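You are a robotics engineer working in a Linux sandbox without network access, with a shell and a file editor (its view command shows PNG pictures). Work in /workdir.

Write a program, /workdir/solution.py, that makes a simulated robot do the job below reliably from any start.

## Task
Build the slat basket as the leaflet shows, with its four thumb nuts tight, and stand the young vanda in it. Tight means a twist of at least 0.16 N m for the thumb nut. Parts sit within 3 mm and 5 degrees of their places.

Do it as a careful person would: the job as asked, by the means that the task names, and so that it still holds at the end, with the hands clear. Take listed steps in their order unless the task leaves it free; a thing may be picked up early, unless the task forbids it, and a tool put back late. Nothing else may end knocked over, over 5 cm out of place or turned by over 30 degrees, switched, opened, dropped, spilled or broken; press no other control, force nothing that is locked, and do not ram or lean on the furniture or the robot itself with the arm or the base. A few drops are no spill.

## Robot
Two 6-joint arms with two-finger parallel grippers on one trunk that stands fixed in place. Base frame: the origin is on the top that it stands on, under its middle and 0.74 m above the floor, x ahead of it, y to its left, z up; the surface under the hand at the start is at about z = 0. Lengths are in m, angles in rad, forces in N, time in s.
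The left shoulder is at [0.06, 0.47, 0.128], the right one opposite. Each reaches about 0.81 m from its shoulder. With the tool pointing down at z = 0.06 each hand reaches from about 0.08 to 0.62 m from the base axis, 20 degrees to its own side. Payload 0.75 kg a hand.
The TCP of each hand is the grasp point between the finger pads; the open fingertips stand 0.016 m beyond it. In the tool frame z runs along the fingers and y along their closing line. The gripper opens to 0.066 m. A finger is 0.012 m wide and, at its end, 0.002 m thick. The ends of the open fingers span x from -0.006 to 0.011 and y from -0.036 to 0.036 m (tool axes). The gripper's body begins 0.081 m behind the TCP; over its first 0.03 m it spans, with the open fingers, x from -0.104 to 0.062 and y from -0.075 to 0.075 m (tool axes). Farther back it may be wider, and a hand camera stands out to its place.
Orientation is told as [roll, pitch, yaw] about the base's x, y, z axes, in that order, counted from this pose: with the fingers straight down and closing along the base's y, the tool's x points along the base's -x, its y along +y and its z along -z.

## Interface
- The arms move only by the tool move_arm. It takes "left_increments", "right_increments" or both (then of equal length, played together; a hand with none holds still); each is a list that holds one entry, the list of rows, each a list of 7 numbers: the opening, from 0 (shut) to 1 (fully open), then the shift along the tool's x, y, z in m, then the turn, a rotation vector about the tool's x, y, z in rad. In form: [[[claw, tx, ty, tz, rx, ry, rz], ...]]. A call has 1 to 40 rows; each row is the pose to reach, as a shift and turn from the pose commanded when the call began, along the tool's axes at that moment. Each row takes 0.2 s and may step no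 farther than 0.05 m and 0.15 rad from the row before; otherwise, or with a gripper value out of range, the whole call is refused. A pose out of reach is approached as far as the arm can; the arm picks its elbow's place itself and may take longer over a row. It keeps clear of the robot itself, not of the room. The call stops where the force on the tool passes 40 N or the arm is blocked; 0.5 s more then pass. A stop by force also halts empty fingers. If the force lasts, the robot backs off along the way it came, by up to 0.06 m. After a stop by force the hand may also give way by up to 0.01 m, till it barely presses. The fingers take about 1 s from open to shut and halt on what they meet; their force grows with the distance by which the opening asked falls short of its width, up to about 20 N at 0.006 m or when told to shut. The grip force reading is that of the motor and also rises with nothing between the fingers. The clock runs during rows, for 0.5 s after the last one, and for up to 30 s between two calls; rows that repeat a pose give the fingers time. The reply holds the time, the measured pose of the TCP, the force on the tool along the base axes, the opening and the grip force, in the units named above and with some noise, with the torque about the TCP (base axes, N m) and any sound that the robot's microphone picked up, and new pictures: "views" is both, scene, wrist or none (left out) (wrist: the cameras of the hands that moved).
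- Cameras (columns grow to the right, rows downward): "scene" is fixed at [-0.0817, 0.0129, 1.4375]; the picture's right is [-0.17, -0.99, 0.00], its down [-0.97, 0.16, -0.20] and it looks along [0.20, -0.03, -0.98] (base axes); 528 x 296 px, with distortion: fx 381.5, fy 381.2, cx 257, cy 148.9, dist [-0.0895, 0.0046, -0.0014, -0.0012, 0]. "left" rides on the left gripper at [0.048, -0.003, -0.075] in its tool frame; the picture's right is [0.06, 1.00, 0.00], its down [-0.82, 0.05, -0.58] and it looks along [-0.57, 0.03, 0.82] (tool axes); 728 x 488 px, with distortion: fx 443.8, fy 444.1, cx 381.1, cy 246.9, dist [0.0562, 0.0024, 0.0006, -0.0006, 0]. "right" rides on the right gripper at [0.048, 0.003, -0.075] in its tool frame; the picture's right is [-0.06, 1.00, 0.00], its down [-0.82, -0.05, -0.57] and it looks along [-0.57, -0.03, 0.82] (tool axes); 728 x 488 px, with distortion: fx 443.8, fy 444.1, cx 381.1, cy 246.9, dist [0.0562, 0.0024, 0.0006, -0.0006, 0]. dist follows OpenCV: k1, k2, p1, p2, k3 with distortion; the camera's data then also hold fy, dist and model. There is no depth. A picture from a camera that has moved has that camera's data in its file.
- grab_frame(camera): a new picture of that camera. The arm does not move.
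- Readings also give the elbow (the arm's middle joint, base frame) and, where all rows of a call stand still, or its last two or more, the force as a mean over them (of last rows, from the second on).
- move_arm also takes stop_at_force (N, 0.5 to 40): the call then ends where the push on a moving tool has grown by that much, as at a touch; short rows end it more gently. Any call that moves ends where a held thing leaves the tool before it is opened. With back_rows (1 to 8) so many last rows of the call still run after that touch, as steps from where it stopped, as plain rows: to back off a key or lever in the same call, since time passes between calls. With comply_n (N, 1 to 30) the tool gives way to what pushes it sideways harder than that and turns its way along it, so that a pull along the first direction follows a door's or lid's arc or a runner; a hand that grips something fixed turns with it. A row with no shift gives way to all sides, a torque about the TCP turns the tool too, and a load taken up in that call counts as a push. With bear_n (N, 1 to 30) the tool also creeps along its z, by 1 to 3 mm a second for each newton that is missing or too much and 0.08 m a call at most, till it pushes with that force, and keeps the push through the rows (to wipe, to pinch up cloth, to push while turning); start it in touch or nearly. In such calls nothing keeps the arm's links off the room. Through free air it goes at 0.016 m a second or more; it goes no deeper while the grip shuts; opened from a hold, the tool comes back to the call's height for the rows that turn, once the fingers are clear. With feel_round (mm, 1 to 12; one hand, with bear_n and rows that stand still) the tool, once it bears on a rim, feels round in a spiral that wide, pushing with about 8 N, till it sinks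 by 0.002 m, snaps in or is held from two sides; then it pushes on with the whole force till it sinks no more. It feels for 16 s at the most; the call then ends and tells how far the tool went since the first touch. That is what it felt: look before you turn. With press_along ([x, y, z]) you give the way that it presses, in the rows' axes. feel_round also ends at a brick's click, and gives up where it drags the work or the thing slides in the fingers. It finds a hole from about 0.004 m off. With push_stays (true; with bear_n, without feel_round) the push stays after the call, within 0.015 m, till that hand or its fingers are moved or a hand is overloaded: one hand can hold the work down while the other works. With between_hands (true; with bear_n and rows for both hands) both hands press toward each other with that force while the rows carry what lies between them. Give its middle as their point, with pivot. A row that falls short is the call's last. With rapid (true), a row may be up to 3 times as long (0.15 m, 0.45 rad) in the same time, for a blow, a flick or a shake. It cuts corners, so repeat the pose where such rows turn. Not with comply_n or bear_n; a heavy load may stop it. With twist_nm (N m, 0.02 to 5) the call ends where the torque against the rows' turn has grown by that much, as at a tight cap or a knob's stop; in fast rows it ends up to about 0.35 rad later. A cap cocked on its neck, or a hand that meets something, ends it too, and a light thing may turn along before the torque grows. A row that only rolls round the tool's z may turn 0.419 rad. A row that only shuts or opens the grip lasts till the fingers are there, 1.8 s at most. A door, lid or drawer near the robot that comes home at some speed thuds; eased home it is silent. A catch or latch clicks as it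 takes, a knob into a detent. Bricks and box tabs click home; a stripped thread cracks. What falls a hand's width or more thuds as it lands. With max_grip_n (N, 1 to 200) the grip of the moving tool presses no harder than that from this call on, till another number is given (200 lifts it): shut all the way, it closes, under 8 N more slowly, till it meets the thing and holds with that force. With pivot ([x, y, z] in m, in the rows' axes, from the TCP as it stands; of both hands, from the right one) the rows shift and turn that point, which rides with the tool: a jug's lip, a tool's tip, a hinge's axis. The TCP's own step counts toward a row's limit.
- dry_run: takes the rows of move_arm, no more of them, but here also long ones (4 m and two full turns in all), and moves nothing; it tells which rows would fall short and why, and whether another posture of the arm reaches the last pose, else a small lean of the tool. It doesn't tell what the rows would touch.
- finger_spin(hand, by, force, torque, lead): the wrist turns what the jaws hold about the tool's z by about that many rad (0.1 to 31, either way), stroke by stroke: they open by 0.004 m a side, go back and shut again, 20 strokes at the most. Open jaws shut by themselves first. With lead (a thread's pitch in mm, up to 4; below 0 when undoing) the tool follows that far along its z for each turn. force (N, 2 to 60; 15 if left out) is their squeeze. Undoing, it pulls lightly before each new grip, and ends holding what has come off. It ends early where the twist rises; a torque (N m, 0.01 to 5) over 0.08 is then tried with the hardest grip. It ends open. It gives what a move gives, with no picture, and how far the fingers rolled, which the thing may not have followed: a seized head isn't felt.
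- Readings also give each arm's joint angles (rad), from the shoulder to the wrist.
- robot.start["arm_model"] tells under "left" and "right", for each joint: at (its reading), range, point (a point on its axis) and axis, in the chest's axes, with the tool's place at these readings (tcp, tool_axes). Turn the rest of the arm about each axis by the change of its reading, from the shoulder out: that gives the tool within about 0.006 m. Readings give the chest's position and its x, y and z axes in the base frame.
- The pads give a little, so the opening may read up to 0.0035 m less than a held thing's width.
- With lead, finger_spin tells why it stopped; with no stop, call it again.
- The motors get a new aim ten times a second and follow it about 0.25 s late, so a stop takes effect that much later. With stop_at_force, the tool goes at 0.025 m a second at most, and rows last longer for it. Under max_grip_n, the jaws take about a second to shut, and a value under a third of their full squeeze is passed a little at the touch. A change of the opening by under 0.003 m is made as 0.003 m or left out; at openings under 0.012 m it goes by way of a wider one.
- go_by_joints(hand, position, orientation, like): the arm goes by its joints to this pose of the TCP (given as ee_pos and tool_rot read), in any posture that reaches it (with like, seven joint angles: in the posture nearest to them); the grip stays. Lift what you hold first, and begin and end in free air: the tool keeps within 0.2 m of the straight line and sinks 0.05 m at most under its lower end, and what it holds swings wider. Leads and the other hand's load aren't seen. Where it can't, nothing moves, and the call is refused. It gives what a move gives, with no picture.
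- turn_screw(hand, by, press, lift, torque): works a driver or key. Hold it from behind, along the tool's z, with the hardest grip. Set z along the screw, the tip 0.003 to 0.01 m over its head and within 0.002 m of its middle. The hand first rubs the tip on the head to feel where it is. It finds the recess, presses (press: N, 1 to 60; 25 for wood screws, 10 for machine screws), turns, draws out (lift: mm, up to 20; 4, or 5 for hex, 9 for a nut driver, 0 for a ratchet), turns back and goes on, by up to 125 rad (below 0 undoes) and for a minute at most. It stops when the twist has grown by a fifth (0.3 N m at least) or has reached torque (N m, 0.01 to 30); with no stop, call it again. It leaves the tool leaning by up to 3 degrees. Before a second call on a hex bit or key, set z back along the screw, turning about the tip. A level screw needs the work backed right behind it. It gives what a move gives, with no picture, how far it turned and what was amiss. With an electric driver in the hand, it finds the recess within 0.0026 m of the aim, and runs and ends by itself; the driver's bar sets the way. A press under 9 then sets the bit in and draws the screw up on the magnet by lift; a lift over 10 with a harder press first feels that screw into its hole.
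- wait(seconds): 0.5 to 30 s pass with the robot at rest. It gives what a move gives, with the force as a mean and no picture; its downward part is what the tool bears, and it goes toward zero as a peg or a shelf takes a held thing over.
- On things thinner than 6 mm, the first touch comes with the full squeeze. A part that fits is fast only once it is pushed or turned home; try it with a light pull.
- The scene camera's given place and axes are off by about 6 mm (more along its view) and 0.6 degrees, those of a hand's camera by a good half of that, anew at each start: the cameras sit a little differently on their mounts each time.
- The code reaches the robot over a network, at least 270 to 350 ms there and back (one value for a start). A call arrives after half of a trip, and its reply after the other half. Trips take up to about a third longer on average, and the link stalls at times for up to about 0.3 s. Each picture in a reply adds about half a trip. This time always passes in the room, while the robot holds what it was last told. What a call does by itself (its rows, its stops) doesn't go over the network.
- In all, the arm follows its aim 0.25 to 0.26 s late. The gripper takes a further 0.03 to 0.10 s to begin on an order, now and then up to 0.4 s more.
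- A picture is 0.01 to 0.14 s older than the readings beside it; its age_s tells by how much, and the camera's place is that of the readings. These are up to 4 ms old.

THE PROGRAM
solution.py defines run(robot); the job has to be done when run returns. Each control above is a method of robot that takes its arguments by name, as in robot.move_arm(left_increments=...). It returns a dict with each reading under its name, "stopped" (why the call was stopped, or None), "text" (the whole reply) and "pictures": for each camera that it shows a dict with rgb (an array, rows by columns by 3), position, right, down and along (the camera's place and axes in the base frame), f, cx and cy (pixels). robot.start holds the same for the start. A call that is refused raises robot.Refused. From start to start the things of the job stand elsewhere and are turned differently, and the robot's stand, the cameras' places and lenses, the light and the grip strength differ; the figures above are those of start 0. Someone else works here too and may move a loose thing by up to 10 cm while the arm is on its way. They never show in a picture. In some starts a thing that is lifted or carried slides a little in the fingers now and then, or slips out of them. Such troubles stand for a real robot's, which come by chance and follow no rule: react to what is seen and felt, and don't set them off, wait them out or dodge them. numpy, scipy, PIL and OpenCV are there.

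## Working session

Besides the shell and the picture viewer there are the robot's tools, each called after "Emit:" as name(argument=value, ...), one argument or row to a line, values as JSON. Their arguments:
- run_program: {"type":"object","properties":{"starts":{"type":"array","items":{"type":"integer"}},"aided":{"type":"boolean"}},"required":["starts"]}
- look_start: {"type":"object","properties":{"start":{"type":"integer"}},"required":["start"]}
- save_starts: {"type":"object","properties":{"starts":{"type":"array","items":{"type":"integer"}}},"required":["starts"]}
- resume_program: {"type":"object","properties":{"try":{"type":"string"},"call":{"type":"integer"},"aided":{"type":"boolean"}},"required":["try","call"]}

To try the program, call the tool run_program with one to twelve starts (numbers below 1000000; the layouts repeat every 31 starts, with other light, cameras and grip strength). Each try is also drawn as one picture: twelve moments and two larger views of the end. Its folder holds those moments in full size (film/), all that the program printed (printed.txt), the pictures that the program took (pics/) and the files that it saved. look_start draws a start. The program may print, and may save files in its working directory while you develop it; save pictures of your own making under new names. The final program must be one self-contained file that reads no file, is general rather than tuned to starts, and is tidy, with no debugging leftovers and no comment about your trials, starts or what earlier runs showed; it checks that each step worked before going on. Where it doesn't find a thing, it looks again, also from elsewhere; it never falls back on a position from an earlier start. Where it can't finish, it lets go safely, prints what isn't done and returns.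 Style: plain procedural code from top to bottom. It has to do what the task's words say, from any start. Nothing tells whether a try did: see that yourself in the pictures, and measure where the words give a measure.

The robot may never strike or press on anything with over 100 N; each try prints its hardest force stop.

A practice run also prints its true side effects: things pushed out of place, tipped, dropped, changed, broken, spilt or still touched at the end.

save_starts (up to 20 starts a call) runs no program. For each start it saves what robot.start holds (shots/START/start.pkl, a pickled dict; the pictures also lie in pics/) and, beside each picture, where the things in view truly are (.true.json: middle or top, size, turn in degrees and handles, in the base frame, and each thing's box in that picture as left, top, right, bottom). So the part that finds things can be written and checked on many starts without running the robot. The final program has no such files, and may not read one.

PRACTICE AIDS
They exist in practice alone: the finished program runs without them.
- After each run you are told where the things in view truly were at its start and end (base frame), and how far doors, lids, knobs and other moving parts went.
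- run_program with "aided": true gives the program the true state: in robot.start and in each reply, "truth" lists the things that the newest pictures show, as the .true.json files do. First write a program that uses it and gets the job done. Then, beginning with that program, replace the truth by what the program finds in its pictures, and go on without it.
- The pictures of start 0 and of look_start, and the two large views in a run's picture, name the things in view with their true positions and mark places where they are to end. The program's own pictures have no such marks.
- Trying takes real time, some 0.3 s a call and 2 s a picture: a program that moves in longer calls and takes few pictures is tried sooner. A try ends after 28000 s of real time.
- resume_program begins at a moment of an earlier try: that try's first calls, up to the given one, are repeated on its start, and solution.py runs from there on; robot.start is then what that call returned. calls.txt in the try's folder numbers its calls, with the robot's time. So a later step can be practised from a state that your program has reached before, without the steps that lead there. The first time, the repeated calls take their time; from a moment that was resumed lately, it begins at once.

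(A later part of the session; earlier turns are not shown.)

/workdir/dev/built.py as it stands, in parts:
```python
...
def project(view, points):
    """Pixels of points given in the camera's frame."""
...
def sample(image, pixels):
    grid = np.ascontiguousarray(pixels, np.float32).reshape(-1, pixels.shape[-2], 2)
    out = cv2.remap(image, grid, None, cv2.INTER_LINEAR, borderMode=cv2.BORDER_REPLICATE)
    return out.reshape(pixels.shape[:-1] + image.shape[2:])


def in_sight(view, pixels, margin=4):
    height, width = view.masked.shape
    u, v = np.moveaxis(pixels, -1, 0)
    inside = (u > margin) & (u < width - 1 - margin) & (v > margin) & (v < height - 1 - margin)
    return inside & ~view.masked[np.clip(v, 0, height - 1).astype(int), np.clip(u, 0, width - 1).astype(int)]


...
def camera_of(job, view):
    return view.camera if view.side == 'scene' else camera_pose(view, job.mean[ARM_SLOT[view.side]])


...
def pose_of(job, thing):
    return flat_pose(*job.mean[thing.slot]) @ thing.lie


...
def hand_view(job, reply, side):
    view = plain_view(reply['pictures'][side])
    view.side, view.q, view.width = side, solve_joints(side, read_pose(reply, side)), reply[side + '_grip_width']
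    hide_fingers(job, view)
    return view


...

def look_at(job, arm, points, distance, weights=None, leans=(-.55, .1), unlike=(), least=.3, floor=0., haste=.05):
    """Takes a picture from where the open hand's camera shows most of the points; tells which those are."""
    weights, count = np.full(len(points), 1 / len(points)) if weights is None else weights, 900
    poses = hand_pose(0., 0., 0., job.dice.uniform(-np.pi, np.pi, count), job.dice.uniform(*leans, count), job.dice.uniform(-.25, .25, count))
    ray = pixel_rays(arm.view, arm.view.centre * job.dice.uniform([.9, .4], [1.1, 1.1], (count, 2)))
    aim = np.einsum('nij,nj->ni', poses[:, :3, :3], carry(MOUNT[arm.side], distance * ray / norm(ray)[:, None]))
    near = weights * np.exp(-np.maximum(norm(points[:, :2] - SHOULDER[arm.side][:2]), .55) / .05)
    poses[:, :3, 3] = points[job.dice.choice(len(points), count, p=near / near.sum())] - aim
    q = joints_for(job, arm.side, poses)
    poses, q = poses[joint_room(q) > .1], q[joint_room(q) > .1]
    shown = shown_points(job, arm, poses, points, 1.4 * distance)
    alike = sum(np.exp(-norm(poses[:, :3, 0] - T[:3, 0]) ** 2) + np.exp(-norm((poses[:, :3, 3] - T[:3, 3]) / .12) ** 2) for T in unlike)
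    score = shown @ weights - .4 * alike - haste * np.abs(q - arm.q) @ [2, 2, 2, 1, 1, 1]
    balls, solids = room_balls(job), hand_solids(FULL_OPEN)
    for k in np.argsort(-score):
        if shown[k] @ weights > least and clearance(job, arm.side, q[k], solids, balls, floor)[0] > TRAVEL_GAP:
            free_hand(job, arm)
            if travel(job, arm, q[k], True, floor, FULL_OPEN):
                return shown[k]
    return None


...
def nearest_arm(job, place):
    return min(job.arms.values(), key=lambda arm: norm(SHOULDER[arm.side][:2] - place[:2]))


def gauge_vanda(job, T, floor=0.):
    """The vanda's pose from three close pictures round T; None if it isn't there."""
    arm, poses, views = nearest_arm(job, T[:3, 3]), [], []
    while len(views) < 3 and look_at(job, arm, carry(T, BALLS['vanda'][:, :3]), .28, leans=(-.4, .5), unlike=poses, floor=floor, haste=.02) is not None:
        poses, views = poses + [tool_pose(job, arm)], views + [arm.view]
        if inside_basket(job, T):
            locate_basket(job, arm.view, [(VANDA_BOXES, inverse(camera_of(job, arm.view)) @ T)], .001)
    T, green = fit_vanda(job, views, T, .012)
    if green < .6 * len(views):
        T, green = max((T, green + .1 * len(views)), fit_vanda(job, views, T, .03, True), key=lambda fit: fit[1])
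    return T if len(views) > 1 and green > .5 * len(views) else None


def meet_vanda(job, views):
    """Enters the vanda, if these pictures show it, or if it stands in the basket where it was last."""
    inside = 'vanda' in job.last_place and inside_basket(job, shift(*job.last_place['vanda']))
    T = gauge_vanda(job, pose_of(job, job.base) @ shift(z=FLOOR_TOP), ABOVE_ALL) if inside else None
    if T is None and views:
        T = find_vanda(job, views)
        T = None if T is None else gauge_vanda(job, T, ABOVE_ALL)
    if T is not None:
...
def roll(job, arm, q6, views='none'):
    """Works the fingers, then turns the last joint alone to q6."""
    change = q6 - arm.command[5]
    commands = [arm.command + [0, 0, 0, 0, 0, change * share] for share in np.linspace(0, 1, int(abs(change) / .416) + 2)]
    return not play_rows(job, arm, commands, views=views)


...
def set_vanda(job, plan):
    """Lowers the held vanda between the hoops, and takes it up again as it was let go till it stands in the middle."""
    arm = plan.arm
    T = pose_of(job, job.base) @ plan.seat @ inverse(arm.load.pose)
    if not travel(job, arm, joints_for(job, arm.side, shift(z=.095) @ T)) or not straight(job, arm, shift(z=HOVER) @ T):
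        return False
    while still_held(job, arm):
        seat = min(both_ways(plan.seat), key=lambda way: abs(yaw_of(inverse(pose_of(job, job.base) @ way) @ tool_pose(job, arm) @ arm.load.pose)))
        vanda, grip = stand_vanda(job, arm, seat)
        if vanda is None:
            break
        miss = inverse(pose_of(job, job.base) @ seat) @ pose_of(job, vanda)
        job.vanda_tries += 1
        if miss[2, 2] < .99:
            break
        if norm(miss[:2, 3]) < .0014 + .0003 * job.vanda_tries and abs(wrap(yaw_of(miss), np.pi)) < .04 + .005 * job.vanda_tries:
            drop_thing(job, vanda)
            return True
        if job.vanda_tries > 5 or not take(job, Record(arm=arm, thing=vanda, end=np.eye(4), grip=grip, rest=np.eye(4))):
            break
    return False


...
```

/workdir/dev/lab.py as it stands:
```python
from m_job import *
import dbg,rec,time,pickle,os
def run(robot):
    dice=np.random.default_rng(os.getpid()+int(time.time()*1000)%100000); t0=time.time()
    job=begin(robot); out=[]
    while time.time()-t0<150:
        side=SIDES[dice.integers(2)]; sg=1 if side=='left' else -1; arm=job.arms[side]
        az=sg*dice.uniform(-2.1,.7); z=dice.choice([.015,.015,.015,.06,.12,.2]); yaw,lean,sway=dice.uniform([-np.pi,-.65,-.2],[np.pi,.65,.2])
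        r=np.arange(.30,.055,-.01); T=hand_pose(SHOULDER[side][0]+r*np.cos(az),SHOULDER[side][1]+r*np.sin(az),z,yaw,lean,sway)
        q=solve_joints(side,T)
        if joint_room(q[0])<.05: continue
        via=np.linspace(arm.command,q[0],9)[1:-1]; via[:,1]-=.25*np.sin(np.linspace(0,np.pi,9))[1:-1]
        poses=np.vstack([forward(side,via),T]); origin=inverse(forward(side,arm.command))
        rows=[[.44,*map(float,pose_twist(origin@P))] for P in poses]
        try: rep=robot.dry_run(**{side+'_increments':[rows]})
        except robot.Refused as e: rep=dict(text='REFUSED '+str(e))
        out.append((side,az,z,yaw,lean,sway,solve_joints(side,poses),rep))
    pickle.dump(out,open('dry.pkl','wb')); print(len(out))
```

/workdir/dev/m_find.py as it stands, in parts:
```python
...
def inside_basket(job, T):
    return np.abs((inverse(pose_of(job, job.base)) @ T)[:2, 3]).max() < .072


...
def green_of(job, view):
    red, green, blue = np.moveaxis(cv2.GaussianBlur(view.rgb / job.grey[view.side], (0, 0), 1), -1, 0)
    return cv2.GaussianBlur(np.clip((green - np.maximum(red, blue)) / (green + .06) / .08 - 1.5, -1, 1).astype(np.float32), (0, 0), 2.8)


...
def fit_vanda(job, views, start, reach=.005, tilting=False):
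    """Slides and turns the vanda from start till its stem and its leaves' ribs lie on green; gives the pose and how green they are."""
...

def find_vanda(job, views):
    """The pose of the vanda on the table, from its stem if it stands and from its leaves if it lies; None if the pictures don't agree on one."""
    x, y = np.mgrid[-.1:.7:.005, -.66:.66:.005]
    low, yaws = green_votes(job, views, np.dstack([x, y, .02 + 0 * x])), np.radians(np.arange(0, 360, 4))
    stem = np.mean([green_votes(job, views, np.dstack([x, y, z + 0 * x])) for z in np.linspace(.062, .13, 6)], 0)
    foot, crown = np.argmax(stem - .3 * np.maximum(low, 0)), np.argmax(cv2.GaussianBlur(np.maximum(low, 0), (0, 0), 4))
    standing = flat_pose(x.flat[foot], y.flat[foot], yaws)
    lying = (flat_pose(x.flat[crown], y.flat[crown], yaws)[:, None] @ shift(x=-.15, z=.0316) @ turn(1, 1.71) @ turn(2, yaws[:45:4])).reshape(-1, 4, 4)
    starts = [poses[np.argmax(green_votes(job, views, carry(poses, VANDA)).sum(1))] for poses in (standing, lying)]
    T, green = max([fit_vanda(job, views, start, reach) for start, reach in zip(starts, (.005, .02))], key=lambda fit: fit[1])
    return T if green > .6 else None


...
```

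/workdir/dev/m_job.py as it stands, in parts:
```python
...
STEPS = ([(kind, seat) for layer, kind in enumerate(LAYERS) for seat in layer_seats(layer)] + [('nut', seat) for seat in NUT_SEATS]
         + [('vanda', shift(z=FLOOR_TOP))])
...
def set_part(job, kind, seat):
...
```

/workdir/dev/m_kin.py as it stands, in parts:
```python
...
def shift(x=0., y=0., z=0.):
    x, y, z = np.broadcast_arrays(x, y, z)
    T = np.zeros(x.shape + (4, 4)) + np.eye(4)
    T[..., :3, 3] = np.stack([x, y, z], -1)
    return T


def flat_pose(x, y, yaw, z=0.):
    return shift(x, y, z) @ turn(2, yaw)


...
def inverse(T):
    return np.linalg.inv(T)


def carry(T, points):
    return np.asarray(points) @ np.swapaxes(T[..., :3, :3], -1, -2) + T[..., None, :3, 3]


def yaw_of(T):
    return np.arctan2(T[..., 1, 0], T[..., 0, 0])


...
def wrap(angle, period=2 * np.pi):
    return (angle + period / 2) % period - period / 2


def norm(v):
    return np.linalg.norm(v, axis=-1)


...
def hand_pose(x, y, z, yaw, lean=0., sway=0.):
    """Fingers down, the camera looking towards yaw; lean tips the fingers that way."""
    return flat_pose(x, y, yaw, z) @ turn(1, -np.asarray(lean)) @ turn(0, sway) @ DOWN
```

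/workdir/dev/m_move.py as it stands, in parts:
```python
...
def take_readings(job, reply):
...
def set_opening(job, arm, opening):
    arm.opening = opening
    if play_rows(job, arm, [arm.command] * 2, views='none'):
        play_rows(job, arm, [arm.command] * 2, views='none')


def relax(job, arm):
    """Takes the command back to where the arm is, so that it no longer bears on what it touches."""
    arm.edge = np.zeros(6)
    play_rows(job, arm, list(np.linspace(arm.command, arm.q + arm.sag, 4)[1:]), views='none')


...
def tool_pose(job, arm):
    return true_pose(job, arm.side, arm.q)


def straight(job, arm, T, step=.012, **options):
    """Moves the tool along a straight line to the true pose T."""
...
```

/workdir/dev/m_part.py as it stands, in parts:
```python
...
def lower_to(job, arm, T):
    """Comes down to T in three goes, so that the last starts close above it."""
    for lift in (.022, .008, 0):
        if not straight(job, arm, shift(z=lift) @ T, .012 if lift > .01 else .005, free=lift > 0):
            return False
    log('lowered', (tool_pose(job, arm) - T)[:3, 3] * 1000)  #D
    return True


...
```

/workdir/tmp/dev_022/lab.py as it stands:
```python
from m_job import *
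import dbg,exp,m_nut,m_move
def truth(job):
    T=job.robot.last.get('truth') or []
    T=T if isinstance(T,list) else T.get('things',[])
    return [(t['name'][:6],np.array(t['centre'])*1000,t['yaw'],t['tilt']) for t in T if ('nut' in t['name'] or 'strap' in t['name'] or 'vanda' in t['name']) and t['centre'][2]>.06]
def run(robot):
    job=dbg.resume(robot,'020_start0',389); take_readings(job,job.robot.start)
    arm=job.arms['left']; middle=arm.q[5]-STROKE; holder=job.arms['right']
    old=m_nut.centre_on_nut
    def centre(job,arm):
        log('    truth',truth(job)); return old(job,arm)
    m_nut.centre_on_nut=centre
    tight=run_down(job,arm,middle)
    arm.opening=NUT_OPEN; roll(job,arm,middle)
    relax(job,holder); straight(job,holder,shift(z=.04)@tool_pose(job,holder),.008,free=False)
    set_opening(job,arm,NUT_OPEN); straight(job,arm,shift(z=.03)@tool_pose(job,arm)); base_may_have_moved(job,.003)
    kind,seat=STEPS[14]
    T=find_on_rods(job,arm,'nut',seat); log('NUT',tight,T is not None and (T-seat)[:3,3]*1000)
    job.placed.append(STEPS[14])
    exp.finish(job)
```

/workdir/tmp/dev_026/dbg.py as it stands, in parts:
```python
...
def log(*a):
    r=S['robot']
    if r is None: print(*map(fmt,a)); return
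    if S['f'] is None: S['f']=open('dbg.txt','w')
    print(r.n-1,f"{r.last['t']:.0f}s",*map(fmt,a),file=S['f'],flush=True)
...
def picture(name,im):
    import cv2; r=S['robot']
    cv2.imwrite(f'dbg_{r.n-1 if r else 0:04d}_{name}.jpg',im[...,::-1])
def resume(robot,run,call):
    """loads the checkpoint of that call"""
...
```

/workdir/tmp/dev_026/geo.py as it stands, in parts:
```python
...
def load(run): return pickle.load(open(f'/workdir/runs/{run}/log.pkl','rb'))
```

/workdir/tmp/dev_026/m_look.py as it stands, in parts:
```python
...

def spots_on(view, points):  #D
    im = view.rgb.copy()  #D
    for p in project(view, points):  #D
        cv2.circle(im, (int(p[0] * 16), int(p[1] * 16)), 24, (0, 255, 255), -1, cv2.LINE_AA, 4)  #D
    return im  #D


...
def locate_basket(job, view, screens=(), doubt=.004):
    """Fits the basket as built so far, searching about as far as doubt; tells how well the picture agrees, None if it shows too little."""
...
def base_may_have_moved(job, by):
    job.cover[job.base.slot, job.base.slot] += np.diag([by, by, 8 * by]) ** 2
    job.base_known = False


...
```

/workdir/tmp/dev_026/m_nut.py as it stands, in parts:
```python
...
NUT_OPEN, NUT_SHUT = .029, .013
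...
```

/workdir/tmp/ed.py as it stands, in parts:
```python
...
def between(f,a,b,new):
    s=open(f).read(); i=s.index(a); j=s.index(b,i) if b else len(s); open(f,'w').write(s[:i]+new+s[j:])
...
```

```bash
cd /workdir; cat > tmp/t44.py <<'E'
import sys,pickle,glob,re; sys.path.insert(0,'dev')
from m_job import *
import m_look,m_job
m_look.log=lambda *a:None; m_look.picture=lambda *a:None
np.set_printoptions(precision=1,suppress=True,linewidth=200)
def calls(run,want):
    out={}
    with open(f'runs/{run}/log.pkl','rb') as f:
        k=0
        while k<=max(want):
            n,kw,r=pickle.load(f)
            if k in want: out[k]=r
            k+=1
    return out
def stem_offsets(job,view,T):
    camera,axis=camera_of(job,view),carry(T,np.linspace([0,0,.058],[0,0,.125],28))
    aside=np.cross([0,0,1],axis[0]-camera[:3,3]); aside/=norm(aside)
    offsets=np.linspace(-.015,.015,61)
    px=project(view,carry(inverse(camera),axis[:,None]+offsets[:,None]*aside))
    inside=(sample(green_of(job,view),px)+1)/2
    width=inside.sum(1)*.0005
    clean=(inside[:,[0,-1]].max(1)<.25)&(np.abs(width-.0135)<.003)&in_sight(view,px).all(1)
    return aside,(inside@offsets/(inside.sum(1)+1e-9))[clean],width[clean],clean
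for s in sys.argv[1:]:
    run=f'026_start{s}'; lines=open(f'runs/{run}/dbg.txt').read().split('\n')
    job=pickle.load(open(sorted(glob.glob(f'runs/{run}/job_*_p18.pkl'))[-1],'rb'))
    G=[]
    for i,l in enumerate(lines):
        if 'gauge vanda' in l and ' 28. ]' in l:
            cs=[int(x.split()[0]) for x in lines[i-3:i] if 'basket fit' in x]
            v=re.findall(r'-?\d+\.?\d*',l.split('[',1)[1]); G.append((cs,flat_pose(float(v[0])/1e3,float(v[1])/1e3,np.radians(float(v[3])),.028),lines[i+1][:50]))
    R=calls(run,[c for g in G for c in g[0]])
    for cs,T,nxt in G:
        views=[hand_view(job,R[c],list(R[c]['pictures'])[0]) for c in cs]
        base_may_have_moved(job,.001)
        for v in views: locate_basket(job,v,[(VANDA_BOXES,inverse(camera_of(job,v))@T)],.001)
        T,g=fit_vanda(job,views,T,.012)
        A=[];b=[]
        print(s,cs,nxt,'refit',(inverse(pose_of(job,job.base))@T)[:2,3]*1000)
        for v in views:
            a,c,w,cl=stem_offsets(job,v,T); cam=camera_of(job,v); d=T[:3,3]+[0,0,.09]-cam[:3,3]
            print('    az',round(np.degrees(wrap(np.arctan2(d[1],d[0])-yaw_of(T),np.pi))),'el',round(np.degrees(np.arccos(-d[2]/norm(d)))),'n',len(c),'w',np.median(w).round(4)*1000 if len(c) else '',c[::3]*1000)
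            if len(c)>3: A.append(a[:2]);b.append(np.median(c))
        if len(A)>1:
            x,res,*_=np.linalg.lstsq(np.array(A),np.array(b),rcond=None); print('    -> ',(inverse(pose_of(job,job.base))@shift(*x)@T)[:2,3]*1000,'res',(np.array(A)@x-b)*1000,'sv',np.linalg.svd(np.array(A))[1])
E
OMP_NUM_THREADS=1 python3 tmp/t44.py 32 34 39 2>&1 | cut -c1-150
```

```text
32 [633, 634, 636] 636 1702s VANDA [-4.   3.2] -2.57 refit [ 3.9 -3.3]
    az -45 el 38 n 4 w 11.0 [0.2 0.7]
    az 45 el 54 n 15 w 10.8 [-0.4 -0.2 -0.6 -0.6 -0.5]
    az 16 el 16 n 0 w  []
    ->  [ 3.7 -2.9] res [0. 0.] sv [1. 1.]
32 [650, 651, 653] 653 1763s VANDA [1. 1.] 0.91 refit [-0.9 -1. ]
    az -44 el 38 n 4 w 10.900001 [1.4 1.2]
    az 65 el 55 n 23 w 11.7 [ 0.  -0.7 -0.6 -0.7 -0.7 -0.7 -0.8 -2.5]
    az 73 el 21 n 0 w  []
    ->  [-0.9  0.7] res [0. 0.] sv [1.2 0.8]
34 [713, 714, 715] 715 1884s VANDA [0.3 1.2] -6.39 refit [0.3 1.2]
    az 12 el 31 n 0 w  []
    az 77 el 51 n 19 w 11.599999 [-0.2 -0.6 -0.7 -1.  -0.8 -1.2 -2.9]
    az 36 el 6 n 0 w  []
34 [727, 728, 729] 729 1926s VANDA [-0.9  5.3] 5.33 refit [ 0.9 -5.1]
    az -2 el 24 n 0 w  []
    az 55 el 47 n 17 w 10.900001 [ 0.1 -0.1 -0.1 -0.1 -0.5 -1.4]
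    az -13 el 6 n 0 w  []
34 [742, 743, 745] 745 1975s VANDA [-0.9 -3.7] -0.06 refit [1.  3.6]
    az -14 el 25 n 0 w  []
    az 61 el 46 n 24 w 10.900001 [ 0.5  0.4  0.5  0.4  0.4  0.4  0.1 -0.5]
    az 63 el 48 n 3 w 11.0 [0.4]
34 [757, 758, 759] 759 2013s VANDA [-2.6  2.6] -0.18 refit [ 2.4 -2.4]
    az -6 el 29 n 0 w  []
    az 61 el 45 n 18 w 11.0 [-0.8 -0.6 -0.8 -0.9 -0.8 -1.6]
    az -59 el 16 n 0 w  []
34 [772, 773, 774] 774 2055s VANDA [-1.3  0.1] 1.03 refit [ 1.5 -0. ]
    az 8 el 30 n 0 w  []
    az 67 el 32 n 2 w 11.2 [-0.4]
    az 1 el 13 n 3 w 15.1 [-1.7]
39 [655, 656, 657] 657 1709s VANDA [ 2.1 -5. ] -3.85 refit [ 2.1 -4.9]
    az -32 el 40 n 21 w 10.8 [-0.3 -0.2 -0.1 -0.1 -0.  -0.1 -0.2]
    az 70 el 66 n 28 w 12.0 [ 0.  -0.8 -1.  -1.  -0.8 -0.9 -0.9 -1.1 -0.4 -1.2]
    az 87 el 13 n 0 w  []
    ->  [ 1.3 -4.5] res [-0. -0.] sv [1.1 0.9]
39 [671, 672, 673] 673 1763s VANDA [-1.7 -1.6] 0.03 refit [-1.6 -1.4]
    az -58 el 35 n 21 w 11.5 [0.3 0.3 0.7 1.  0.8 0.9 1.2]
    az 71 el 57 n 16 w 11.599999 [-0.4 -0.6 -0.7 -0.7 -0.6 -1.7]
    az 14 el 28 n 0 w  []
    ->  [-1.7  0.4] res [-0. -0.] sv [1.3 0.6]
39 [687, 688, 690] 690 1816s VANDA [-0.2  4.9] 0.71 refit [-0.4  5.1]
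    az -39 el 42 n 23 w 11.2 [-0.2  0.  -0.  -0.2 -0.1  0.  -0.   0.7]
    az 39 el 28 n 0 w  []
    az 31 el 22 n 0 w  []
39 [704, 705, 707] 707 1869s VANDA [-0.2 -0.3] -0.27 refit [-0.  -0.1]
    az -55 el 41 n 27 w 11.400001 [0.9 1.2 1.3 1.4 1.1 1.3 1.3 1.4 2.3]
    az 58 el 55 n 28 w 12.0 [ 0.3  0.4  0.2  0.2  0.3 -0.1  0.1  0.   0.4 -0.2]
    az 69 el 21 n 0 w  []
    ->  [0.8 0.9] res [-0. -0.] sv [1.2 0.8]
```

```bash
cd /workdir; cat tmp/dev_026/lab.py; ls runs/020_start0/job* | tail -3; tail -3 runs/025_start0/dbg.txt | cut -c1-200; tail -4 runs/026_start39/calls.txt
```

```text
from m_job import *
import dbg,exp,m_nut,m_move,rec
def truth(job,names=('nut','strap','vanda'),low=.06):
    T=job.robot.last.get('truth') or []
    T=T if isinstance(T,list) else T.get('things',[])
    return [(t['name'][:6],np.array(t['centre'])*1000,t['yaw'],t['tilt']) for t in T if any(n in t['name'] for n in names) and t['centre'][2]>low]
def run(robot):
    rec.LIMIT[0]=420
    job=dbg.resume(robot,'020_start0',389); take_readings(job,job.robot.start)
    for t in job.things:
        if t.kind=='vanda': t.stray=True; van=t
    arm=job.arms['left']; middle=arm.q[5]-.88; holder=job.arms['right']
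    arm.opening=NUT_OPEN; roll(job,arm,middle)
    relax(job,holder); straight(job,holder,shift(z=.04)@tool_pose(job,holder),.008,free=False)
    set_opening(job,arm,NUT_OPEN); straight(job,arm,shift(z=.03)@tool_pose(job,arm)); base_may_have_moved(job,.003)
    job.placed=STEPS[:15]; job.vanda_tries=-4
    old=m_nut.gauge_vanda
    def g(*a):
        T=old(*a); log('   truth',truth(job,('strap','vanda'))); return T
    m_nut.gauge_vanda=g
    ok=set_part(job,*STEPS[-1]); log('VANDA done',ok,truth(job))
    checkpoint(job,'b')
    for arm in job.arms.values(): put_aside(job,arm); park(job,arm)
runs/020_start0/job_0319_mid.pkl
runs/020_start0/job_0325_mid.pkl
runs/020_start0/job_0389_mid.pkl
434 1071s VANDA [-0.2  0.3] 0.23
434 1071s VANDA done True [('hanger', array([346.,  82., 128.]), 1.0, 0), ('hanger', array([347., -39., 128.]), 1.0, 0), ('young ', array([351.,  22., 127.]), 1.0, 0)]
434 1071s CHECKPOINT b cpu 4 real 191 [ -2.1 -14.5 -18.7  -0.    0.9  -2.2] [ 2.2 10.4  9.6  2.1  4.5  2.3] [ -1.4 -21.8 -16.3   2.4   9.   -0. ] [2.9 7.9 8.3 3.8 5.7 3.1]
705 1858.8 s move_arm
706 1864.2 s move_arm
707 1869.4 s move_arm
708 1874.6 s move_arm
```

```bash
cd /workdir; cat > tmp/e4.py <<'E'
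import sys; sys.path.insert(0,'tmp'); from ed import *
sub(L,"least=.3, floor=0., haste=.05):","least=.3, floor=0., haste=.05, bearing=None):")
sub(L,"""    poses = hand_pose(0., 0., 0., job.dice.uniform(-np.pi, np.pi, count), job""","""    yaws = job.dice.uniform(-np.pi, np.pi, count) if bearing is None else bearing + np.pi * np.arange(count) + job.dice.uniform(-.3, .3, count)
    poses = hand_pose(0., 0., 0., yaws, job""")
between(L,"def gauge_vanda(","def spots_on",'''def gauge_vanda(job, T, floor=0.):
    """The vanda's pose from close pictures round T, two of them slanting under its leaves; None if it isn't there."""
    arm, poses, views = nearest_arm(job, T[:3, 3]), [], []
    for bearing in (yaw_of(T) - .85, yaw_of(T) + .85, None, None, None):
        leans, points = (-.4, .3) if bearing is None else (.25, .6), carry(T, BALLS['vanda'][:, :3])
        if len(views) < 3 and look_at(job, arm, points, .28, leans=leans, unlike=poses, least=.6, floor=floor, haste=.02, bearing=bearing) is not None:
            poses, views = poses + [tool_pose(job, arm)], views + [arm.view]
            if inside_basket(job, T):
                locate_basket(job, arm.view, [(VANDA_BOXES, inverse(camera_of(job, arm.view)) @ T)], .001)
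    T, green = fit_vanda(job, views, T, .012)
    if green < .6 * len(views):
        T, green = max((T, green + .1 * len(views)), fit_vanda(job, views, T, .03, True), key=lambda fit: fit[1])
    T = centre_stem(job, views, T)
    log('gauge vanda', len(views), green, T[:3, 3] * 1000, np.degrees(yaw_of(T)), T[:3, 2] * 100)  #D
    for k, view in enumerate(views):  #D
        picture(f'vanda{k}', spots_on(view, carry(inverse(camera_of(job, view)) @ T, VANDA)))  #D
    return T if len(views) > 1 and green > .5 * len(views) else None


''')
sub(F,"def find_vanda(",'''def centre_stem(job, views, T):
    """Shifts the vanda till its stem is midway between the stem's two edges, wherever the pictures show both."""
    ways, misses, offsets, axis = [[.2, 0], [0, .2]], [0., 0.], np.linspace(-.015, .015, 61), carry(T, STEM)
    for view in views:
        aside = np.cross([0, 0, 1], axis[0] - camera_of(job, view)[:3, 3])
        pixels = project(view, carry(inverse(camera_of(job, view)), axis[:, None] + offsets[:, None] * aside / norm(aside)))
        green = (sample(view.green, pixels) + 1) / 2
        green = green[(green[:, [0, -1]].max(1) < .25) & (np.abs(.03 * green.mean(1) - .0115) < .002) & in_sight(view, pixels).all(1)]
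        if len(green) > 3:
            ways.append(aside[:2] / norm(aside))
            misses.append(np.median(green @ offsets / green.sum(1)))
    log('stem', np.round(np.degrees(np.arctan2(*np.transpose(ways)[::-1]))[2:]), np.array(misses[2:]) * 1000)  #D
    return shift(*np.linalg.lstsq(np.array(ways), np.array(misses), rcond=None)[0]) @ T


def find_vanda(''')
E
python3 tmp/e4.py
cat > dev/lab.py <<'E'
from m_job import *
import dbg,exp,m_nut,m_move,m_part,rec
def truth(job,names=('strap','vanda'),low=.06):
    T=job.robot.grab_frame(camera='scene').get('truth') or []
    return [(t['name'][:6],np.array(t['centre'])*1000,t['yaw'],t['tilt']) for t in T if any(n in t['name'] for n in names) and t['centre'][2]>low]
def run(robot):
    rec.LIMIT[0]=900
    job=dbg.resume(robot,'020_start0',389); take_readings(job,job.robot.start)
    for t in job.things:
        if t.kind=='vanda': t.stray=True; van=t
    arm=job.arms['left']; middle=arm.q[5]-.88; holder=job.arms['right']
    arm.opening=NUT_OPEN; roll(job,arm,middle)
    relax(job,holder); straight(job,holder,shift(z=.04)@tool_pose(job,holder),.008,free=False)
    set_opening(job,arm,NUT_OPEN); straight(job,arm,shift(z=.03)@tool_pose(job,arm)); base_may_have_moved(job,.003)
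    job.placed=STEPS[:15]; job.vanda_tries=-9
    old=m_nut.gauge_vanda
    def g(*a):
        T=old(*a); log('   truth',truth(job)); return T
    m_nut.gauge_vanda=g
    for name in ('set_opening','straight'):
        def wrapf(f,name):
            def h(job,arm,*a,**k):
                r=f(job,arm,*a,**k); T=tool_pose(job,arm)
                log('      ',name,'tool',T[:3,3]*1000,T[:3,1]*100,'w',arm.width*1000,'F',arm.force,truth(job,('vanda',))); return r
            return h
        f=wrapf(getattr(m_move,name),name)
        for m in (m_part,m_nut): setattr(m,name,f)
    ok=set_part(job,*STEPS[-1]); log('VANDA done',ok)
E
cat solution.py
```

```text
import sys,traceback; sys.path.insert(0,'/workdir/dev')
import dbg,lab
def run(robot):
    try: lab.run(robot)
    except Exception:
        dbg.log(traceback.format_exc()); print('EXC',traceback.format_exc()[-200:])
```

Emit:
resume_program(
  try="020_start0",
  call=389,
  aided=true,
)

```text
start 0: the program ran to its end; ended at 1595 s after 290 calls; force stops 0; side effects: none; picture: runs/028_start0/film.png
truly, at the start (base frame, m): dark slat middle [0.456, -0.209, 0.007], turned -1.0 degrees; dark slat middle [0.429, -0.162, 0.007], turned -1.0 degrees; pale slat middle [0.45, 0.315, 0.007], turned 154.0 degrees; pale slat middle [0.275, 0.216, 0.007], turned 0.0 degrees; pale slat middle [0.337, -0.1, 0.007], turned -16.0 degrees; pale slat middle [0.263, -0.154, 0.007], turned -1.0 degrees; dark slat middle [0.447, 0.196, 0.007], turned -7.0 degrees; dark slat middle [0.221, 0.398, 0.007], turned -175.0 degrees; pale slat middle [0.107, 0.175, 0.007], turned 157.0 degrees; pale slat middle [0.23, -0.295, 0.007], turned 178.0 degrees; pale slat middle [0.214, -0.197, 0.007], turned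 -3.0 degrees; pale slat middle [0.24, 0.256, 0.007], turned 1.0 degrees; hanger strap middle [0.288, 0.316, 0.03], turned -8.0 degrees; hanger strap middle [0.262, -0.249, 0.03], turned 175.0 degrees; young vanda middle [0.295, -0.412, 0.1], turned -68.0 degrees; thumb nut middle [0.375, 0.144, 0.006], turned -80.0 degrees
truly, at the end (base frame, m): dark slat middle [0.347, -0.038, 0.063], turned 1.0 degrees; dark slat middle [0.287, 0.021, 0.021], turned -89.0 degrees; pale slat middle [0.406, 0.023, 0.077], turned 91.0 degrees; pale slat middle [0.406, 0.023, 0.049], turned 91.0 degrees; pale slat middle [0.286, 0.021, 0.077], turned -89.0 degrees; pale slat middle [0.287, 0.02, 0.049], turned -89.0 degrees; dark slat middle [0.407, 0.022, 0.021], turned -89.0 degrees; dark slat middle [0.346, 0.082, 0.063], turned -179.0 degrees; pale slat middle [0.345, 0.081, 0.091], turned -179.0 degrees; pale slat middle [0.347, -0.038, 0.091], turned -179.0 degrees; pale slat middle [0.347, -0.039, 0.035], turned 1.0 degrees; pale slat middle [0.345, 0.081, 0.035], turned 1.0 degrees; hanger strap middle [0.346, 0.082, 0.128], turned 1.0 degrees; hanger strap middle [0.347, -0.039, 0.128], turned 1.0 degrees; young vanda middle [0.35, 0.021, 0.127], turned -1.0 degrees; thumb nut middle [0.375, 0.144, 0.006], turned -80.0 degrees
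```

```bash
cd /workdir; grep -v "basket fit\|vanda check" runs/028_start0/dbg.txt | sed "s/array//g; s/'young ', //g; s/'hanger', //g; s/  */ /g" | cut -c1-170 | head -120
```

```text
399 951s stem [-87.] [-3.4]
399 951s gauge vanda 3 1.88 [ 290.9 -406.7 0. ] 112.53 [ 0. 0. 100.]
400 956s PLAN vanda 15 right 19 3.26 grip [ 1.5 0. 136.6] axis [-68.2 0. -73.2] drop 0.00
401 961s take right vanda 19 True [-0. -0. -0.]
403 964s straight tool [ 291.4 -403.9 159.3] [-92.7 -37.6 -0.4] w 39.80 F [4.6 5.1 0.6] [(([ 295., -412., 100.]), -68.0, 0)]
405 966s straight tool [ 291.2 -405.6 144.2] [-92.7 -37.5 -0.8] w 39.80 F [0.8 1.5 3.7] [(([ 295., -412., 100.]), -68.0, 0)]
407 968s straight tool [ 290.8 -404.5 136.8] [-92.1 -38.9 -0.2] w 39.80 F [0.7 0.4 3.6] [(([ 295., -412., 100.]), -68.0, 0)]
407 968s lowered [0.4 0.9 0.2]
409 970s set_opening tool [ 290.8 -404. 136.7] [-91.9 -39.4 -0.2] w 12.10 F [0.8 1. 4.5] [(([ 295., -412., 100.]), -68.0, 0)]
409 970s gripped 12.10
411 973s straight tool [ 289.6 -403.1 181.8] [-91.5 -40.2 0.3] w 12.10 F [ 1.1 0.5 -6.3] [(([ 294., -411., 145.]), -67.0, 1)]
414 982s straight tool [344.1 23.3 202.9] [ 2.5 -100. 1.3] w 12.10 F [ 4.5 16.2 3. ] [(([352., 22., 167.]), 0.0, 1)]
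416 984s straight tool [343.1 24.7 181.3] [ 3.2 -99.9 0.9] w 12.10 F [ 4.3 15.4 -0.1] [(([351., 24., 145.]), 1.0, 1)]
418 986s straight tool [344.6 22. 168.9] [ 2.8 -100. -0.2] w 12.10 F [ 3.6 16.1 0.5] [(([353., 21., 133.]), 0.0, 0)]
420 988s straight tool [342.2 22.8 165.5] [ 2.6 -100. -1. ] w 12.10 F [1.3 4.1 2.7] [(([350., 22., 129.]), 0.0, 0)]
420 988s lowered [-1.3 0.4 1.8]
422 990s set_opening tool [341.8 22.8 163.5] [ 3. -100. -0.6] w 40.10 F [-0.3 -3.2 0.9] [(([350., 23., 127.]), 0.0, 0)]
424 992s straight tool [279.2 17.4 228.6] [ 3.3 -99.9 -0.2] w 40.10 F [ 1.4 2.3 -5.6] [(([350., 23., 127.]), 0.0, 0)]
429 1021s stem [ 34. -38.] [ 1.3 -0.2]
429 1021s gauge vanda 3 2.00 [345.4 23.2 28. ] 0.40 [ 0. 0. 100.]
430 1021s truth [(([346., 82., 128.]), 1.0, 0), (([347., -39., 128.]), 1.0, 0), (([350., 23., 127.]), 0.0, 0)]
430 1021s VANDA [ 0.5 -1.3] -0.35
432 1035s take right vanda 22 True [ 0. 0. -0.]
434 1038s straight tool [342.4 19.6 183.5] [ 2.1 -100. 0.6] w 40.00 F [ -3.8 -10.2 -2.8] [(([350., 23., 127.]), 0.0, 0)]
436 1040s straight tool [341.8 23.9 175.7] [ 2.7 -100. -1.4] w 40.00 F [-0.1 1.7 4. ] [(([350., 23., 127.]), 0.0, 0)]
438 1042s straight tool [344.6 22.1 165.8] [ 2.1 -100. -1.4] w 40.00 F [-0.5 -1.2 3.1] [(([350., 23., 127.]), 0.0, 0)]
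438 1042s lowered [ 2.4 -0.6 0.3]
440 1045s set_opening tool [344.8 22.3 163.8] [ 2. -100. -1.1] w 11.30 F [-0.6 -4. 1.3] [(([349., 22., 127.]), 0.0, 0)]
440 1045s gripped 11.30
442 1047s straight tool [345.4 22.7 201.2] [ 1.8 -100. -0. ] w 11.20 F [ 0.4 0.1 -6.1] [(([350., 21., 165.]), 1.0, 2)]
444 1050s straight tool [343.7 22.8 176.7] [ 2.5 -100. 0.1] w 11.20 F [ 3.9 13.9 0.7] [(([348., 21., 140.]), 1.0, 2)]
446 1052s straight tool [345.6 21.1 166.5] [ 2.5 -100. -0.3] w 11.20 F [ 4.5 17. -0.1] [(([350., 20., 130.]), 1.0, 2)]
448 1054s straight tool [345. 21.4 164.7] [ 3.1 -99.9 -1.2] w 11.20 F [ 4.3 14.9 2.3] [(([350., 20., 128.]), 2.0, 2)]
448 1054s lowered [-0.3 0.1 1.9]
450 1056s set_opening tool [344. 21.5 164.6] [ 3.1 -99.9 -1.4] w 40.20 F [ 3.2 12.9 0.6] [(([351., 16., 127.]), 1.0, 0)]
452 1059s straight tool [281.3 18. 230.3] [ 3.8 -99.9 -2.2] w 40.20 F [ 0.5 1.4 -5.1] [(([351., 16., 127.]), 1.0, 0)]
456 1080s stem [ 33. -36.] [ 0.2 -2. ]
456 1080s gauge vanda 3 1.87 [346.2 17. 28. ] 1.23 [ 0. 0. 100.]
457 1080s truth [(([346., 82., 128.]), 1.0, 0), (([347., -39., 128.]), 1.0, 0), (([351., 16., 127.]), 1.0, 0)]
457 1080s VANDA [ 0.1 -4.6] 0.46
460 1099s take right vanda 23 True [ 0. -0. -0.]
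462 1102s straight tool [348.4 17.8 185.1] [ 2.6 -100. -0.3] w 40.00 F [ -4.1 -11.8 -1.3] [(([351., 16., 127.]), 1.0, 0)]
464 1104s straight tool [344. 21.5 171. ] [ 2.9 -99.9 -1.3] w 40.00 F [0.1 2.1 3.6] [(([351., 16., 127.]), 1.0, 0)]
466 1106s straight tool [345.7 21.2 165.3] [ 3.2 -99.9 -1.4] w 40.00 F [-0.2 2.7 3.9] [(([351., 16., 127.]), 1.0, 0)]
466 1106s lowered [ 0.7 -0.1 0.6]
468 1108s set_opening tool [346.2 20.7 164.2] [ 3.1 -99.9 -1.5] w 11.00 F [-0.7 0.8 3.5] [(([350., 19., 128.]), 1.0, 2)]
468 1108s gripped 11.00
470 1111s straight tool [347.2 20.5 201.7] [ 3. -100. -0.2] w 11.00 F [ 0.6 1.8 -6.3] [(([351., 19., 165.]), 1.0, 3)]
472 1113s straight tool [345.3 25.5 186.5] [ 2.5 -100. -1.3] w 11.00 F [-0.7 -2.5 2. ] [(([350., 24., 150.]), 1.0, 2)]
474 1116s straight tool [347.2 25.9 172.6] [ 2.5 -100. -1.8] w 11.00 F [0.2 2.6 3.3] [(([352., 24., 136.]), 1.0, 2)]
476 1118s straight tool [345.9 26.4 164.3] [ 2. -100. -1.8] w 11.00 F [0. 2.3 3.6] [(([350., 25., 128.]), 1.0, 2)]
476 1118s lowered [-0.1 0.9 1.1]
478 1120s set_opening tool [344.9 26.5 162.9] [ 2.6 -100. -1.3] w 40.10 F [-3.4 -6.3 0.6] [(([351., 22., 127.]), 1.0, 0)]
480 1122s straight tool [281.7 24.7 225. ] [ 2.9 -100. -0.8] w 40.10 F [-0.2 2.4 -5.1] [(([351., 22., 127.]), 1.0, 0)]
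485 1149s stem [ 37. -39.] [ 1.1 -0.8]
485 1149s gauge vanda 3 1.94 [346. 22.4 28. ] 0.73 [ 0. 0. 100.]
486 1149s truth [(([346., 82., 128.]), 1.0, 0), (([347., -39., 128.]), 1.0, 0), (([351., 22., 127.]), 1.0, 0)]
486 1149s VANDA [0.1 0.8] -0.03
488 1163s take right vanda 24 True [ 0. 0. -0.]
490 1166s straight tool [347.6 26.7 186.6] [ 2. -100. -1.5] w 40.00 F [ -2.7 -12.2 -1.8] [(([351., 22., 127.]), 1.0, 0)]
492 1168s straight tool [344.7 26.7 169. ] [ 1.7 -100. -1.9] w 40.00 F [0.1 3.1 3.6] [(([351., 22., 127.]), 1.0, 0)]
494 1170s straight tool [345.5 26.8 164.4] [ 1.9 -100. -1.7] w 40.00 F [0.1 2. 2.2] [(([351., 22., 127.]), 1.0, 0)]
494 1170s lowered [-0.4 0.4 0.1]
496 1172s set_opening tool [345.7 26.3 163.4] [ 1.6 -100. -1.7] w 11.20 F [-0.1 2.4 3.7] [(([350., 25., 128.]), 0.0, 2)]
496 1172s gripped 11.20
498 1175s straight tool [345.9 26.8 202.3] [ 1.3 -100. -0.4] w 11.20 F [-0.2 -0.6 -5.9] [(([351., 25., 167.]), 0.0, 2)]
500 1177s straight tool [345.6 25.4 178. ] [ 1.9 -100. -0. ] w 11.20 F [ 4.3 16.2 0.6] [(([350., 23., 142.]), 0.0, 3)]
502 1179s straight tool [344.9 27.1 169.8] [ 1.7 -100. -1.8] w 11.20 F [ 3.8 14.3 -0.4] [(([350., 26., 134.]), 0.0, 2)]
504 1181s straight tool [346. 26. 163.4] [ 2.1 -100. -2.1] w 11.00 F [ 0. 4.4 -1.9] [(([351., 24., 128.]), 1.0, 2)]
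504 1181s lowered [0.3 0.3 1. ]
506 1184s set_opening tool [347.1 25.3 163.9] [ 1.8 -100. -2.1] w 40.10 F [ 1.9 9.3 -0.1] [(([351., 21., 127.]), 1.0, 0)]
508 1186s straight tool [284.6 23.1 226.9] [ 2. -100. -1.8] w 40.10 F [ 0.3 1.4 -5.4] [(([351., 21., 127.]), 1.0, 0)]
512 1208s stem [ 38. -43.] [ 0.6 -1.1]
512 1208s gauge vanda 3 1.92 [346. 21.7 28. ] 0.65 [ 0. 0. 100.]
513 1208s truth [(([346., 82., 128.]), 1.0, 0), (([347., -39., 128.]), 1.0, 0), (([351., 21., 127.]), 1.0, 0)]
513 1208s VANDA [0. 0.1] -0.09
516 1226s take right vanda 25 True [-0. 0. 0.]
518 1229s straight tool [349.2 25. 186.7] [ 1.7 -100. -2.6] w 40.00 F [ -4.4 -12.6 -1.5] [(([351., 21., 127.]), 1.0, 0)]
520 1232s straight tool [345.1 26.5 170.1] [ 2.1 -100. -2.3] w 40.00 F [0.2 2.5 4. ] [(([351., 21., 127.]), 1.0, 0)]
522 1234s straight tool [346.7 25.8 162.9] [ 2. -100. -1.8] w 40.00 F [-0.9 -1.5 2.4] [(([351., 21., 127.]), 1.0, 0)]
522 1234s lowered [ 0.7 -0.1 -0.5]
524 1236s set_opening tool [346.7 26. 161.4] [ 1.8 -100. -1.8] w 10.90 F [-1.1 -3.3 2.4] [(([350., 24., 128.]), -4.0, 2)]
524 1236s gripped 10.90
526 1239s straight tool [347. 25.4 197. ] [ 1.6 -100. -0.1] w 10.90 F [ 0. 1.6 -6. ] [(([350., 23., 164.]), -4.0, 3)]
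528 1241s straight tool [347.5 26. 180.5] [ 2. -100. -1.2] w 10.90 F [ 3.6 15.9 0.7] [(([350., 24., 147.]), -4.0, 2)]
530 1244s straight tool [346.5 26.4 169.8] [ 1.9 -100. -2.3] w 10.90 F [ 0.5 -0.4 1.9] [(([350., 25., 136.]), -4.0, 2)]
532 1246s straight tool [346.3 26.9 163.5] [ 2. -100. -2.3] w 10.90 F [0.7 1.8 2.2] [(([349., 26., 130.]), -3.0, 2)]
532 1246s lowered [-0.3 0.7 3.1]
534 1248s set_opening tool [346.4 26.8 162.4] [ 2. -100. -2.] w 39.80 F [-0.9 -5.8 0.6] [(([349., 23., 127.]), -2.0, 0)]
536 1250s straight tool [283.8 23.9 228.1] [ 2.2 -100. -1.9] w 39.80 F [ 1.1 1.4 -4.6] [(([349., 23., 127.]), -2.0, 0)]
540 1276s stem [ 34. -34.] [ 0.1 -0.5]
540 1276s gauge vanda 3 1.84 [345. 23.8 28. ] -0.75 [ 0. 0. 100.]
541 1276s truth [(([346., 82., 128.]), 1.0, 0), (([347., -39., 128.]), 1.0, 0), (([349., 23., 127.]), -2.0, 0)]
541 1276s VANDA [-0.9 2.5] -1.54
543 1289s take right vanda 26 True [0. 0. 0.]
545 1292s straight tool [348.2 25.8 186.5] [ 1.6 -100. -2.4] w 39.80 F [ -4.5 -12. -1.4] [(([349., 23., 127.]), -2.0, 0)]
547 1294s straight tool [347.1 26.6 170.2] [ 1.7 -100. -2.6] w 39.80 F [0.3 1.8 3.9] [(([349., 23., 127.]), -2.0, 0)]
549 1296s straight tool [345.8 27.1 164.3] [ 2. -100. -2.3] w 39.80 F [0. 1.7 4.3] [(([349., 23., 127.]), -2.0, 0)]
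549 1296s lowered [-0.5 0.2 0.8]
551 1299s set_opening tool [345.7 27.6 163.6] [ 2. -100. -2.3] w 11.20 F [0.3 3.7 4. ] [(([349., 26., 128.]), -1.0, 2)]
551 1299s gripped 11.20
553 1301s straight tool [343.9 29.8 202.6] [ 2.7 -100. -1.1] w 11.20 F [ 1.1 1.1 -5.8] [(([348., 28., 167.]), -1.0, 3)]
555 1304s straight tool [346.8 24.6 180.9] [ 4.3 -99.9 -1.4] w 11.00 F [ 4.8 18. 1.6] [(([351., 23., 145.]), 0.0, 3)]
557 1306s straight tool [346.8 23.8 169.1] [ 4.4 -99.9 -2.2] w 11.20 F [ 5.6 16.9 -0.3] [(([351., 22., 134.]), 0.0, 2)]
559 1308s straight tool [346.6 24.7 165.8] [ 5. -99.8 -2.8] w 11.20 F [0.2 1.8 3.4] [(([351., 23., 130.]), 1.0, 2)]
559 1308s lowered [0. 0.4 3.2]
561 1310s set_opening tool [346.8 24.8 164.5] [ 5. -99.8 -2.6] w 40.20 F [-2.2 -7.4 -0.6] [(([351., 20., 127.]), 3.0, 0)]
563 1313s straight tool [282.1 20.8 230.4] [ 5. -99.8 -3.2] w 40.20 F [ 0.8 2.4 -6.1] [(([351., 20., 127.]), 3.0, 0)]
568 1340s stem [ 31. -42.] [ 0.8 -0.4]
568 1340s gauge vanda 3 1.89 [346.1 20.5 28. ] 3.69 [ 0. 0. 100.]
569 1340s truth [(([346., 82., 128.]), 1.0, 0), (([347., -39., 128.]), 1.0, 0), (([351., 20., 127.]), 3.0, 0)]
569 1340s VANDA [ 0.3 -0.9] 2.88
571 1353s take right vanda 27 True [-0. 0. -0.]
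573 1356s straight tool [347.9 24.5 186.1] [ 4.6 -99.9 -2.7] w 40.00 F [ -4.2 -11.2 -2. ] [(([351., 20., 127.]), 3.0, 0)]
575 1358s straight tool [346.8 25.4 174.3] [ 4.7 -99.8 -2.9] w 40.00 F [0.3 3.1 3.7] [(([351., 20., 127.]), 3.0, 0)]
577 1360s straight tool [347. 26.1 165.8] [ 4.7 -99.8 -2.9] w 40.00 F [0.6 2.6 3.5] [(([351., 20., 127.]), 3.0, 0)]
577 1360s lowered [ 0.3 1.4 -0. ]
579 1362s set_opening tool [347.4 25.3 163.4] [ 4.8 -99.9 -2.5] w 11.30 F [0.3 0.8 2.2] [(([350., 24., 128.]), 0.0, 3)]
579 1362s gripped 11.30
581 1365s straight tool [347.7 26.2 202.7] [ 5.1 -99.9 -1.6] w 11.20 F [ 0.9 1.7 -5.5] [(([350., 24., 168.]), 0.0, 3)]
```

```bash
cd /workdir; cat > tmp/e5.py <<'E'
import sys; sys.path.insert(0,'tmp'); from ed import *
sub(P,'''.012 if lift > .01 else .005, free=lift > 0):''','''.012 if lift > .01 else .005, free=lift > 0, **{'stop_at_force': 22.} if arm.load and not lift else {}):''')
sub(N,"""        if norm(miss[:2, 3]) < .0014 + .0003 * job.vanda_tries and abs(wrap(yaw_of(miss), np.pi)) < .04 + .005 * job.vanda_tries:""",
"""        if max(norm(miss[:2, 3]) / .003, abs(wrap(yaw_of(miss), np.pi)) / np.radians(5)) < .55 + .03 * job.vanda_tries:""")
sub(N,"job.vanda_tries > 5 or","job.vanda_tries > 9 or")
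E
python3 tmp/e5.py; show(){ awk -v a=$2 -v b=$3 '$1>=a && $1<=b' runs/026_start$1/dbg.txt | sed 's/  */ /g' | cut -c1-230; echo; }; show 33 338 420 | grep -v "aim\|change\|basket fit"
```

```text
338 907s lowered [0.9 0.4 1.1]
339 909s pressed lever [ 0. -478.2 -318.1 -48.8 -29.7 0. ] cmd [ 0. 26.6 17.7 15.8 16.4 0. ] got [-0.6 0.4 1.9 1. -0.1 3.2] F [0.2 1.8 5.4] [ 0.7 2.6 19.1] tip [-0.1 -0.6 -0.8]
340 911s centre [-0.1 1.8 -1.4] 0.95 nut [ 60.1 61. 105.4]
342 920s strokes 1.97 w 20.40 F [ 1.4 3.3 20.1]
343 923s centre [-1.4 1.3 0.1] 0.91 nut [ 59.6 60.7 104.9]
344 931s strokes 5.59 w 20.50 F [ 0.5 3.1 19.1]
345 933s centre [-0.4 2.6 1. ] 0.93 nut [ 58.7 61.5 103.7]
346 941s strokes 4.06 w 20.40 F [-0.5 2.8 20.6]
347 944s centre [-0.3 1.4 8.1] 0.94 nut [ 59.2 59.8 103.7]
349 947s centre [-0.4 1.7 -3.4] 0.95 nut [ 58.9 60.3 103.6]
351 950s centre [0.2 1. 2.7] 0.94 nut [ 59.1 60.1 103.6]
353 959s STOPPED stopped in row 29 (left hand): the held thing left the tool; the commanded pose is now the measured one M [11. 0. 3.] lead [ -3.7 -21.3 -3.7 -4.7 4.3 2.3] []
354 960s strokes -0.31 w 13.00 F [-0.4 0.9 1. ]
355 963s NO NUT None
356 965s basket followed [-3.3 -0.2] -1.28
363 984s verify 49 1.00 [-0.2 0.7 3.8 -0.4 -0.9 -0. ] base [330.9 -20.3 145.3]
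364 990s verify 64 0.94 [ 0.7 0.9 3.8 -0.7 0.4 0. ] base [330.3 -20.5 145.4]
364 990s NUT False [0.7 0.9 3.8]
368 1003s lowered [-0.5 0.1 0.7]
368 1003s press plan right -0.72 1360 spot [-41. -60. 100.] axis [ 0.1 0.1 -1. ] gap 37.96
372 1018s lowered [0.3 1.1 1.6]
373 1020s pressed lever [ 0. -460.5 -331.3 6.7 -46.5 0. ] cmd [ 0. 30.7 22.1 -4.5 24.7 0. ] got [-0.1 2.1 -0.2 -4.5 9.2 3. ] F [-0.7 0.2 5.1] [ 2.1 2.7 18.8] tip [-0.3 -2.1 -1.3]
374 1022s centre [0. 1. 0.8] 0.94 nut [ 59.7 58.9 104.2]
375 1030s strokes 5.70 w 20.50 F [ 1.9 3.5 21.4]
376 1033s centre [0.6 3.3 1.3] 0.98 nut [ 56.9 60.8 102.5]
378 1043s strokes 5.44 w 13.00 F [ 0.5 2.2 22.3]
379 1045s NO NUT 0.09
380 1047s basket followed [-3.5 0.7] 0.03
386 1061s verify 40 0.95 [-0.1 0.3 2.8 -0.1 -0.4 -0. ] base [318.5 -18.3 265.8]
388 1073s verify 64 0.83 [-0. 0.1 2.2 -0.1 -0. -0. ] base [317.9 -18.7 265.8]
388 1073s NUT False [-0. 0.1 2.2]
393 1091s lowered [-1. -0.5 -1.5]
393 1091s press plan right -0.72 1451 spot [-41. -60. 100.] axis [ 0.2 -0. -1. ] gap 38.04
397 1106s lowered [-0.5 0.5 1.3]
398 1108s pressed lever [ 0. -446.4 -314.1 -26.5 -27.6 0. ] cmd [ 0. 34.7 24.4 9.8 21.7 0. ] got [-1.8 1.7 0.4 0.1 4.8 3.4] F [0.7 1.3 6.7] [ 0.3 1.9 21.8] tip [ 0.2 -1.5 -1. ]
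399 1110s centre [ 0.8 -2. -6. ] 0.92 nut [ 59.6 58.7 103.3]
401 1112s centre [ 0.9 -2. -5.2] 0.89 nut [ 59. 58.3 103.7]
403 1115s centre [ 1.1 -2. -4.6] 0.92 nut [ 58.5 57.6 104.5]
405 1118s centre [ 1.3 -1.9 -4.6] 0.92 nut [ 57. 58.2 105.6]
407 1120s centre [ 1.4 -2. -4.6] 0.90 nut [ 56.5 57.3 107.1]
408 1122s STOPPED stopped in row 2 (left hand): the held thing left the tool; the commanded pose is now the measured one M [16. 11. 2.] lead [ 1.8 -30.6 -12.3 -0.1 6.7 -1.2] []
410 1124s centre [-0.4 4.9 13. ] 1.00 nut [ 56.4 61.7 101.7]
413 1136s strokes 6.73 w 21.90 F [0.5 0.6 0.5]
414 1138s centre [-1.7 -0. 0.6] 0.95 nut [ 57.3 60.9 101.6]
415 1146s strokes 4.52 w 20.90 F [0.5 0.4 0.9]
416 1149s centre [-1.6 -1.1 1. ] 0.90 nut [ 58.3 60.4 100.8]
418 1153s stroke False 6.00 [-1.3 0.5] w 20.40 F [-0.4 0.9 1.1]
419 1155s centre [-2.2 0.3 1. ] 0.91 nut [ 57.2 61.5 100.7]
```

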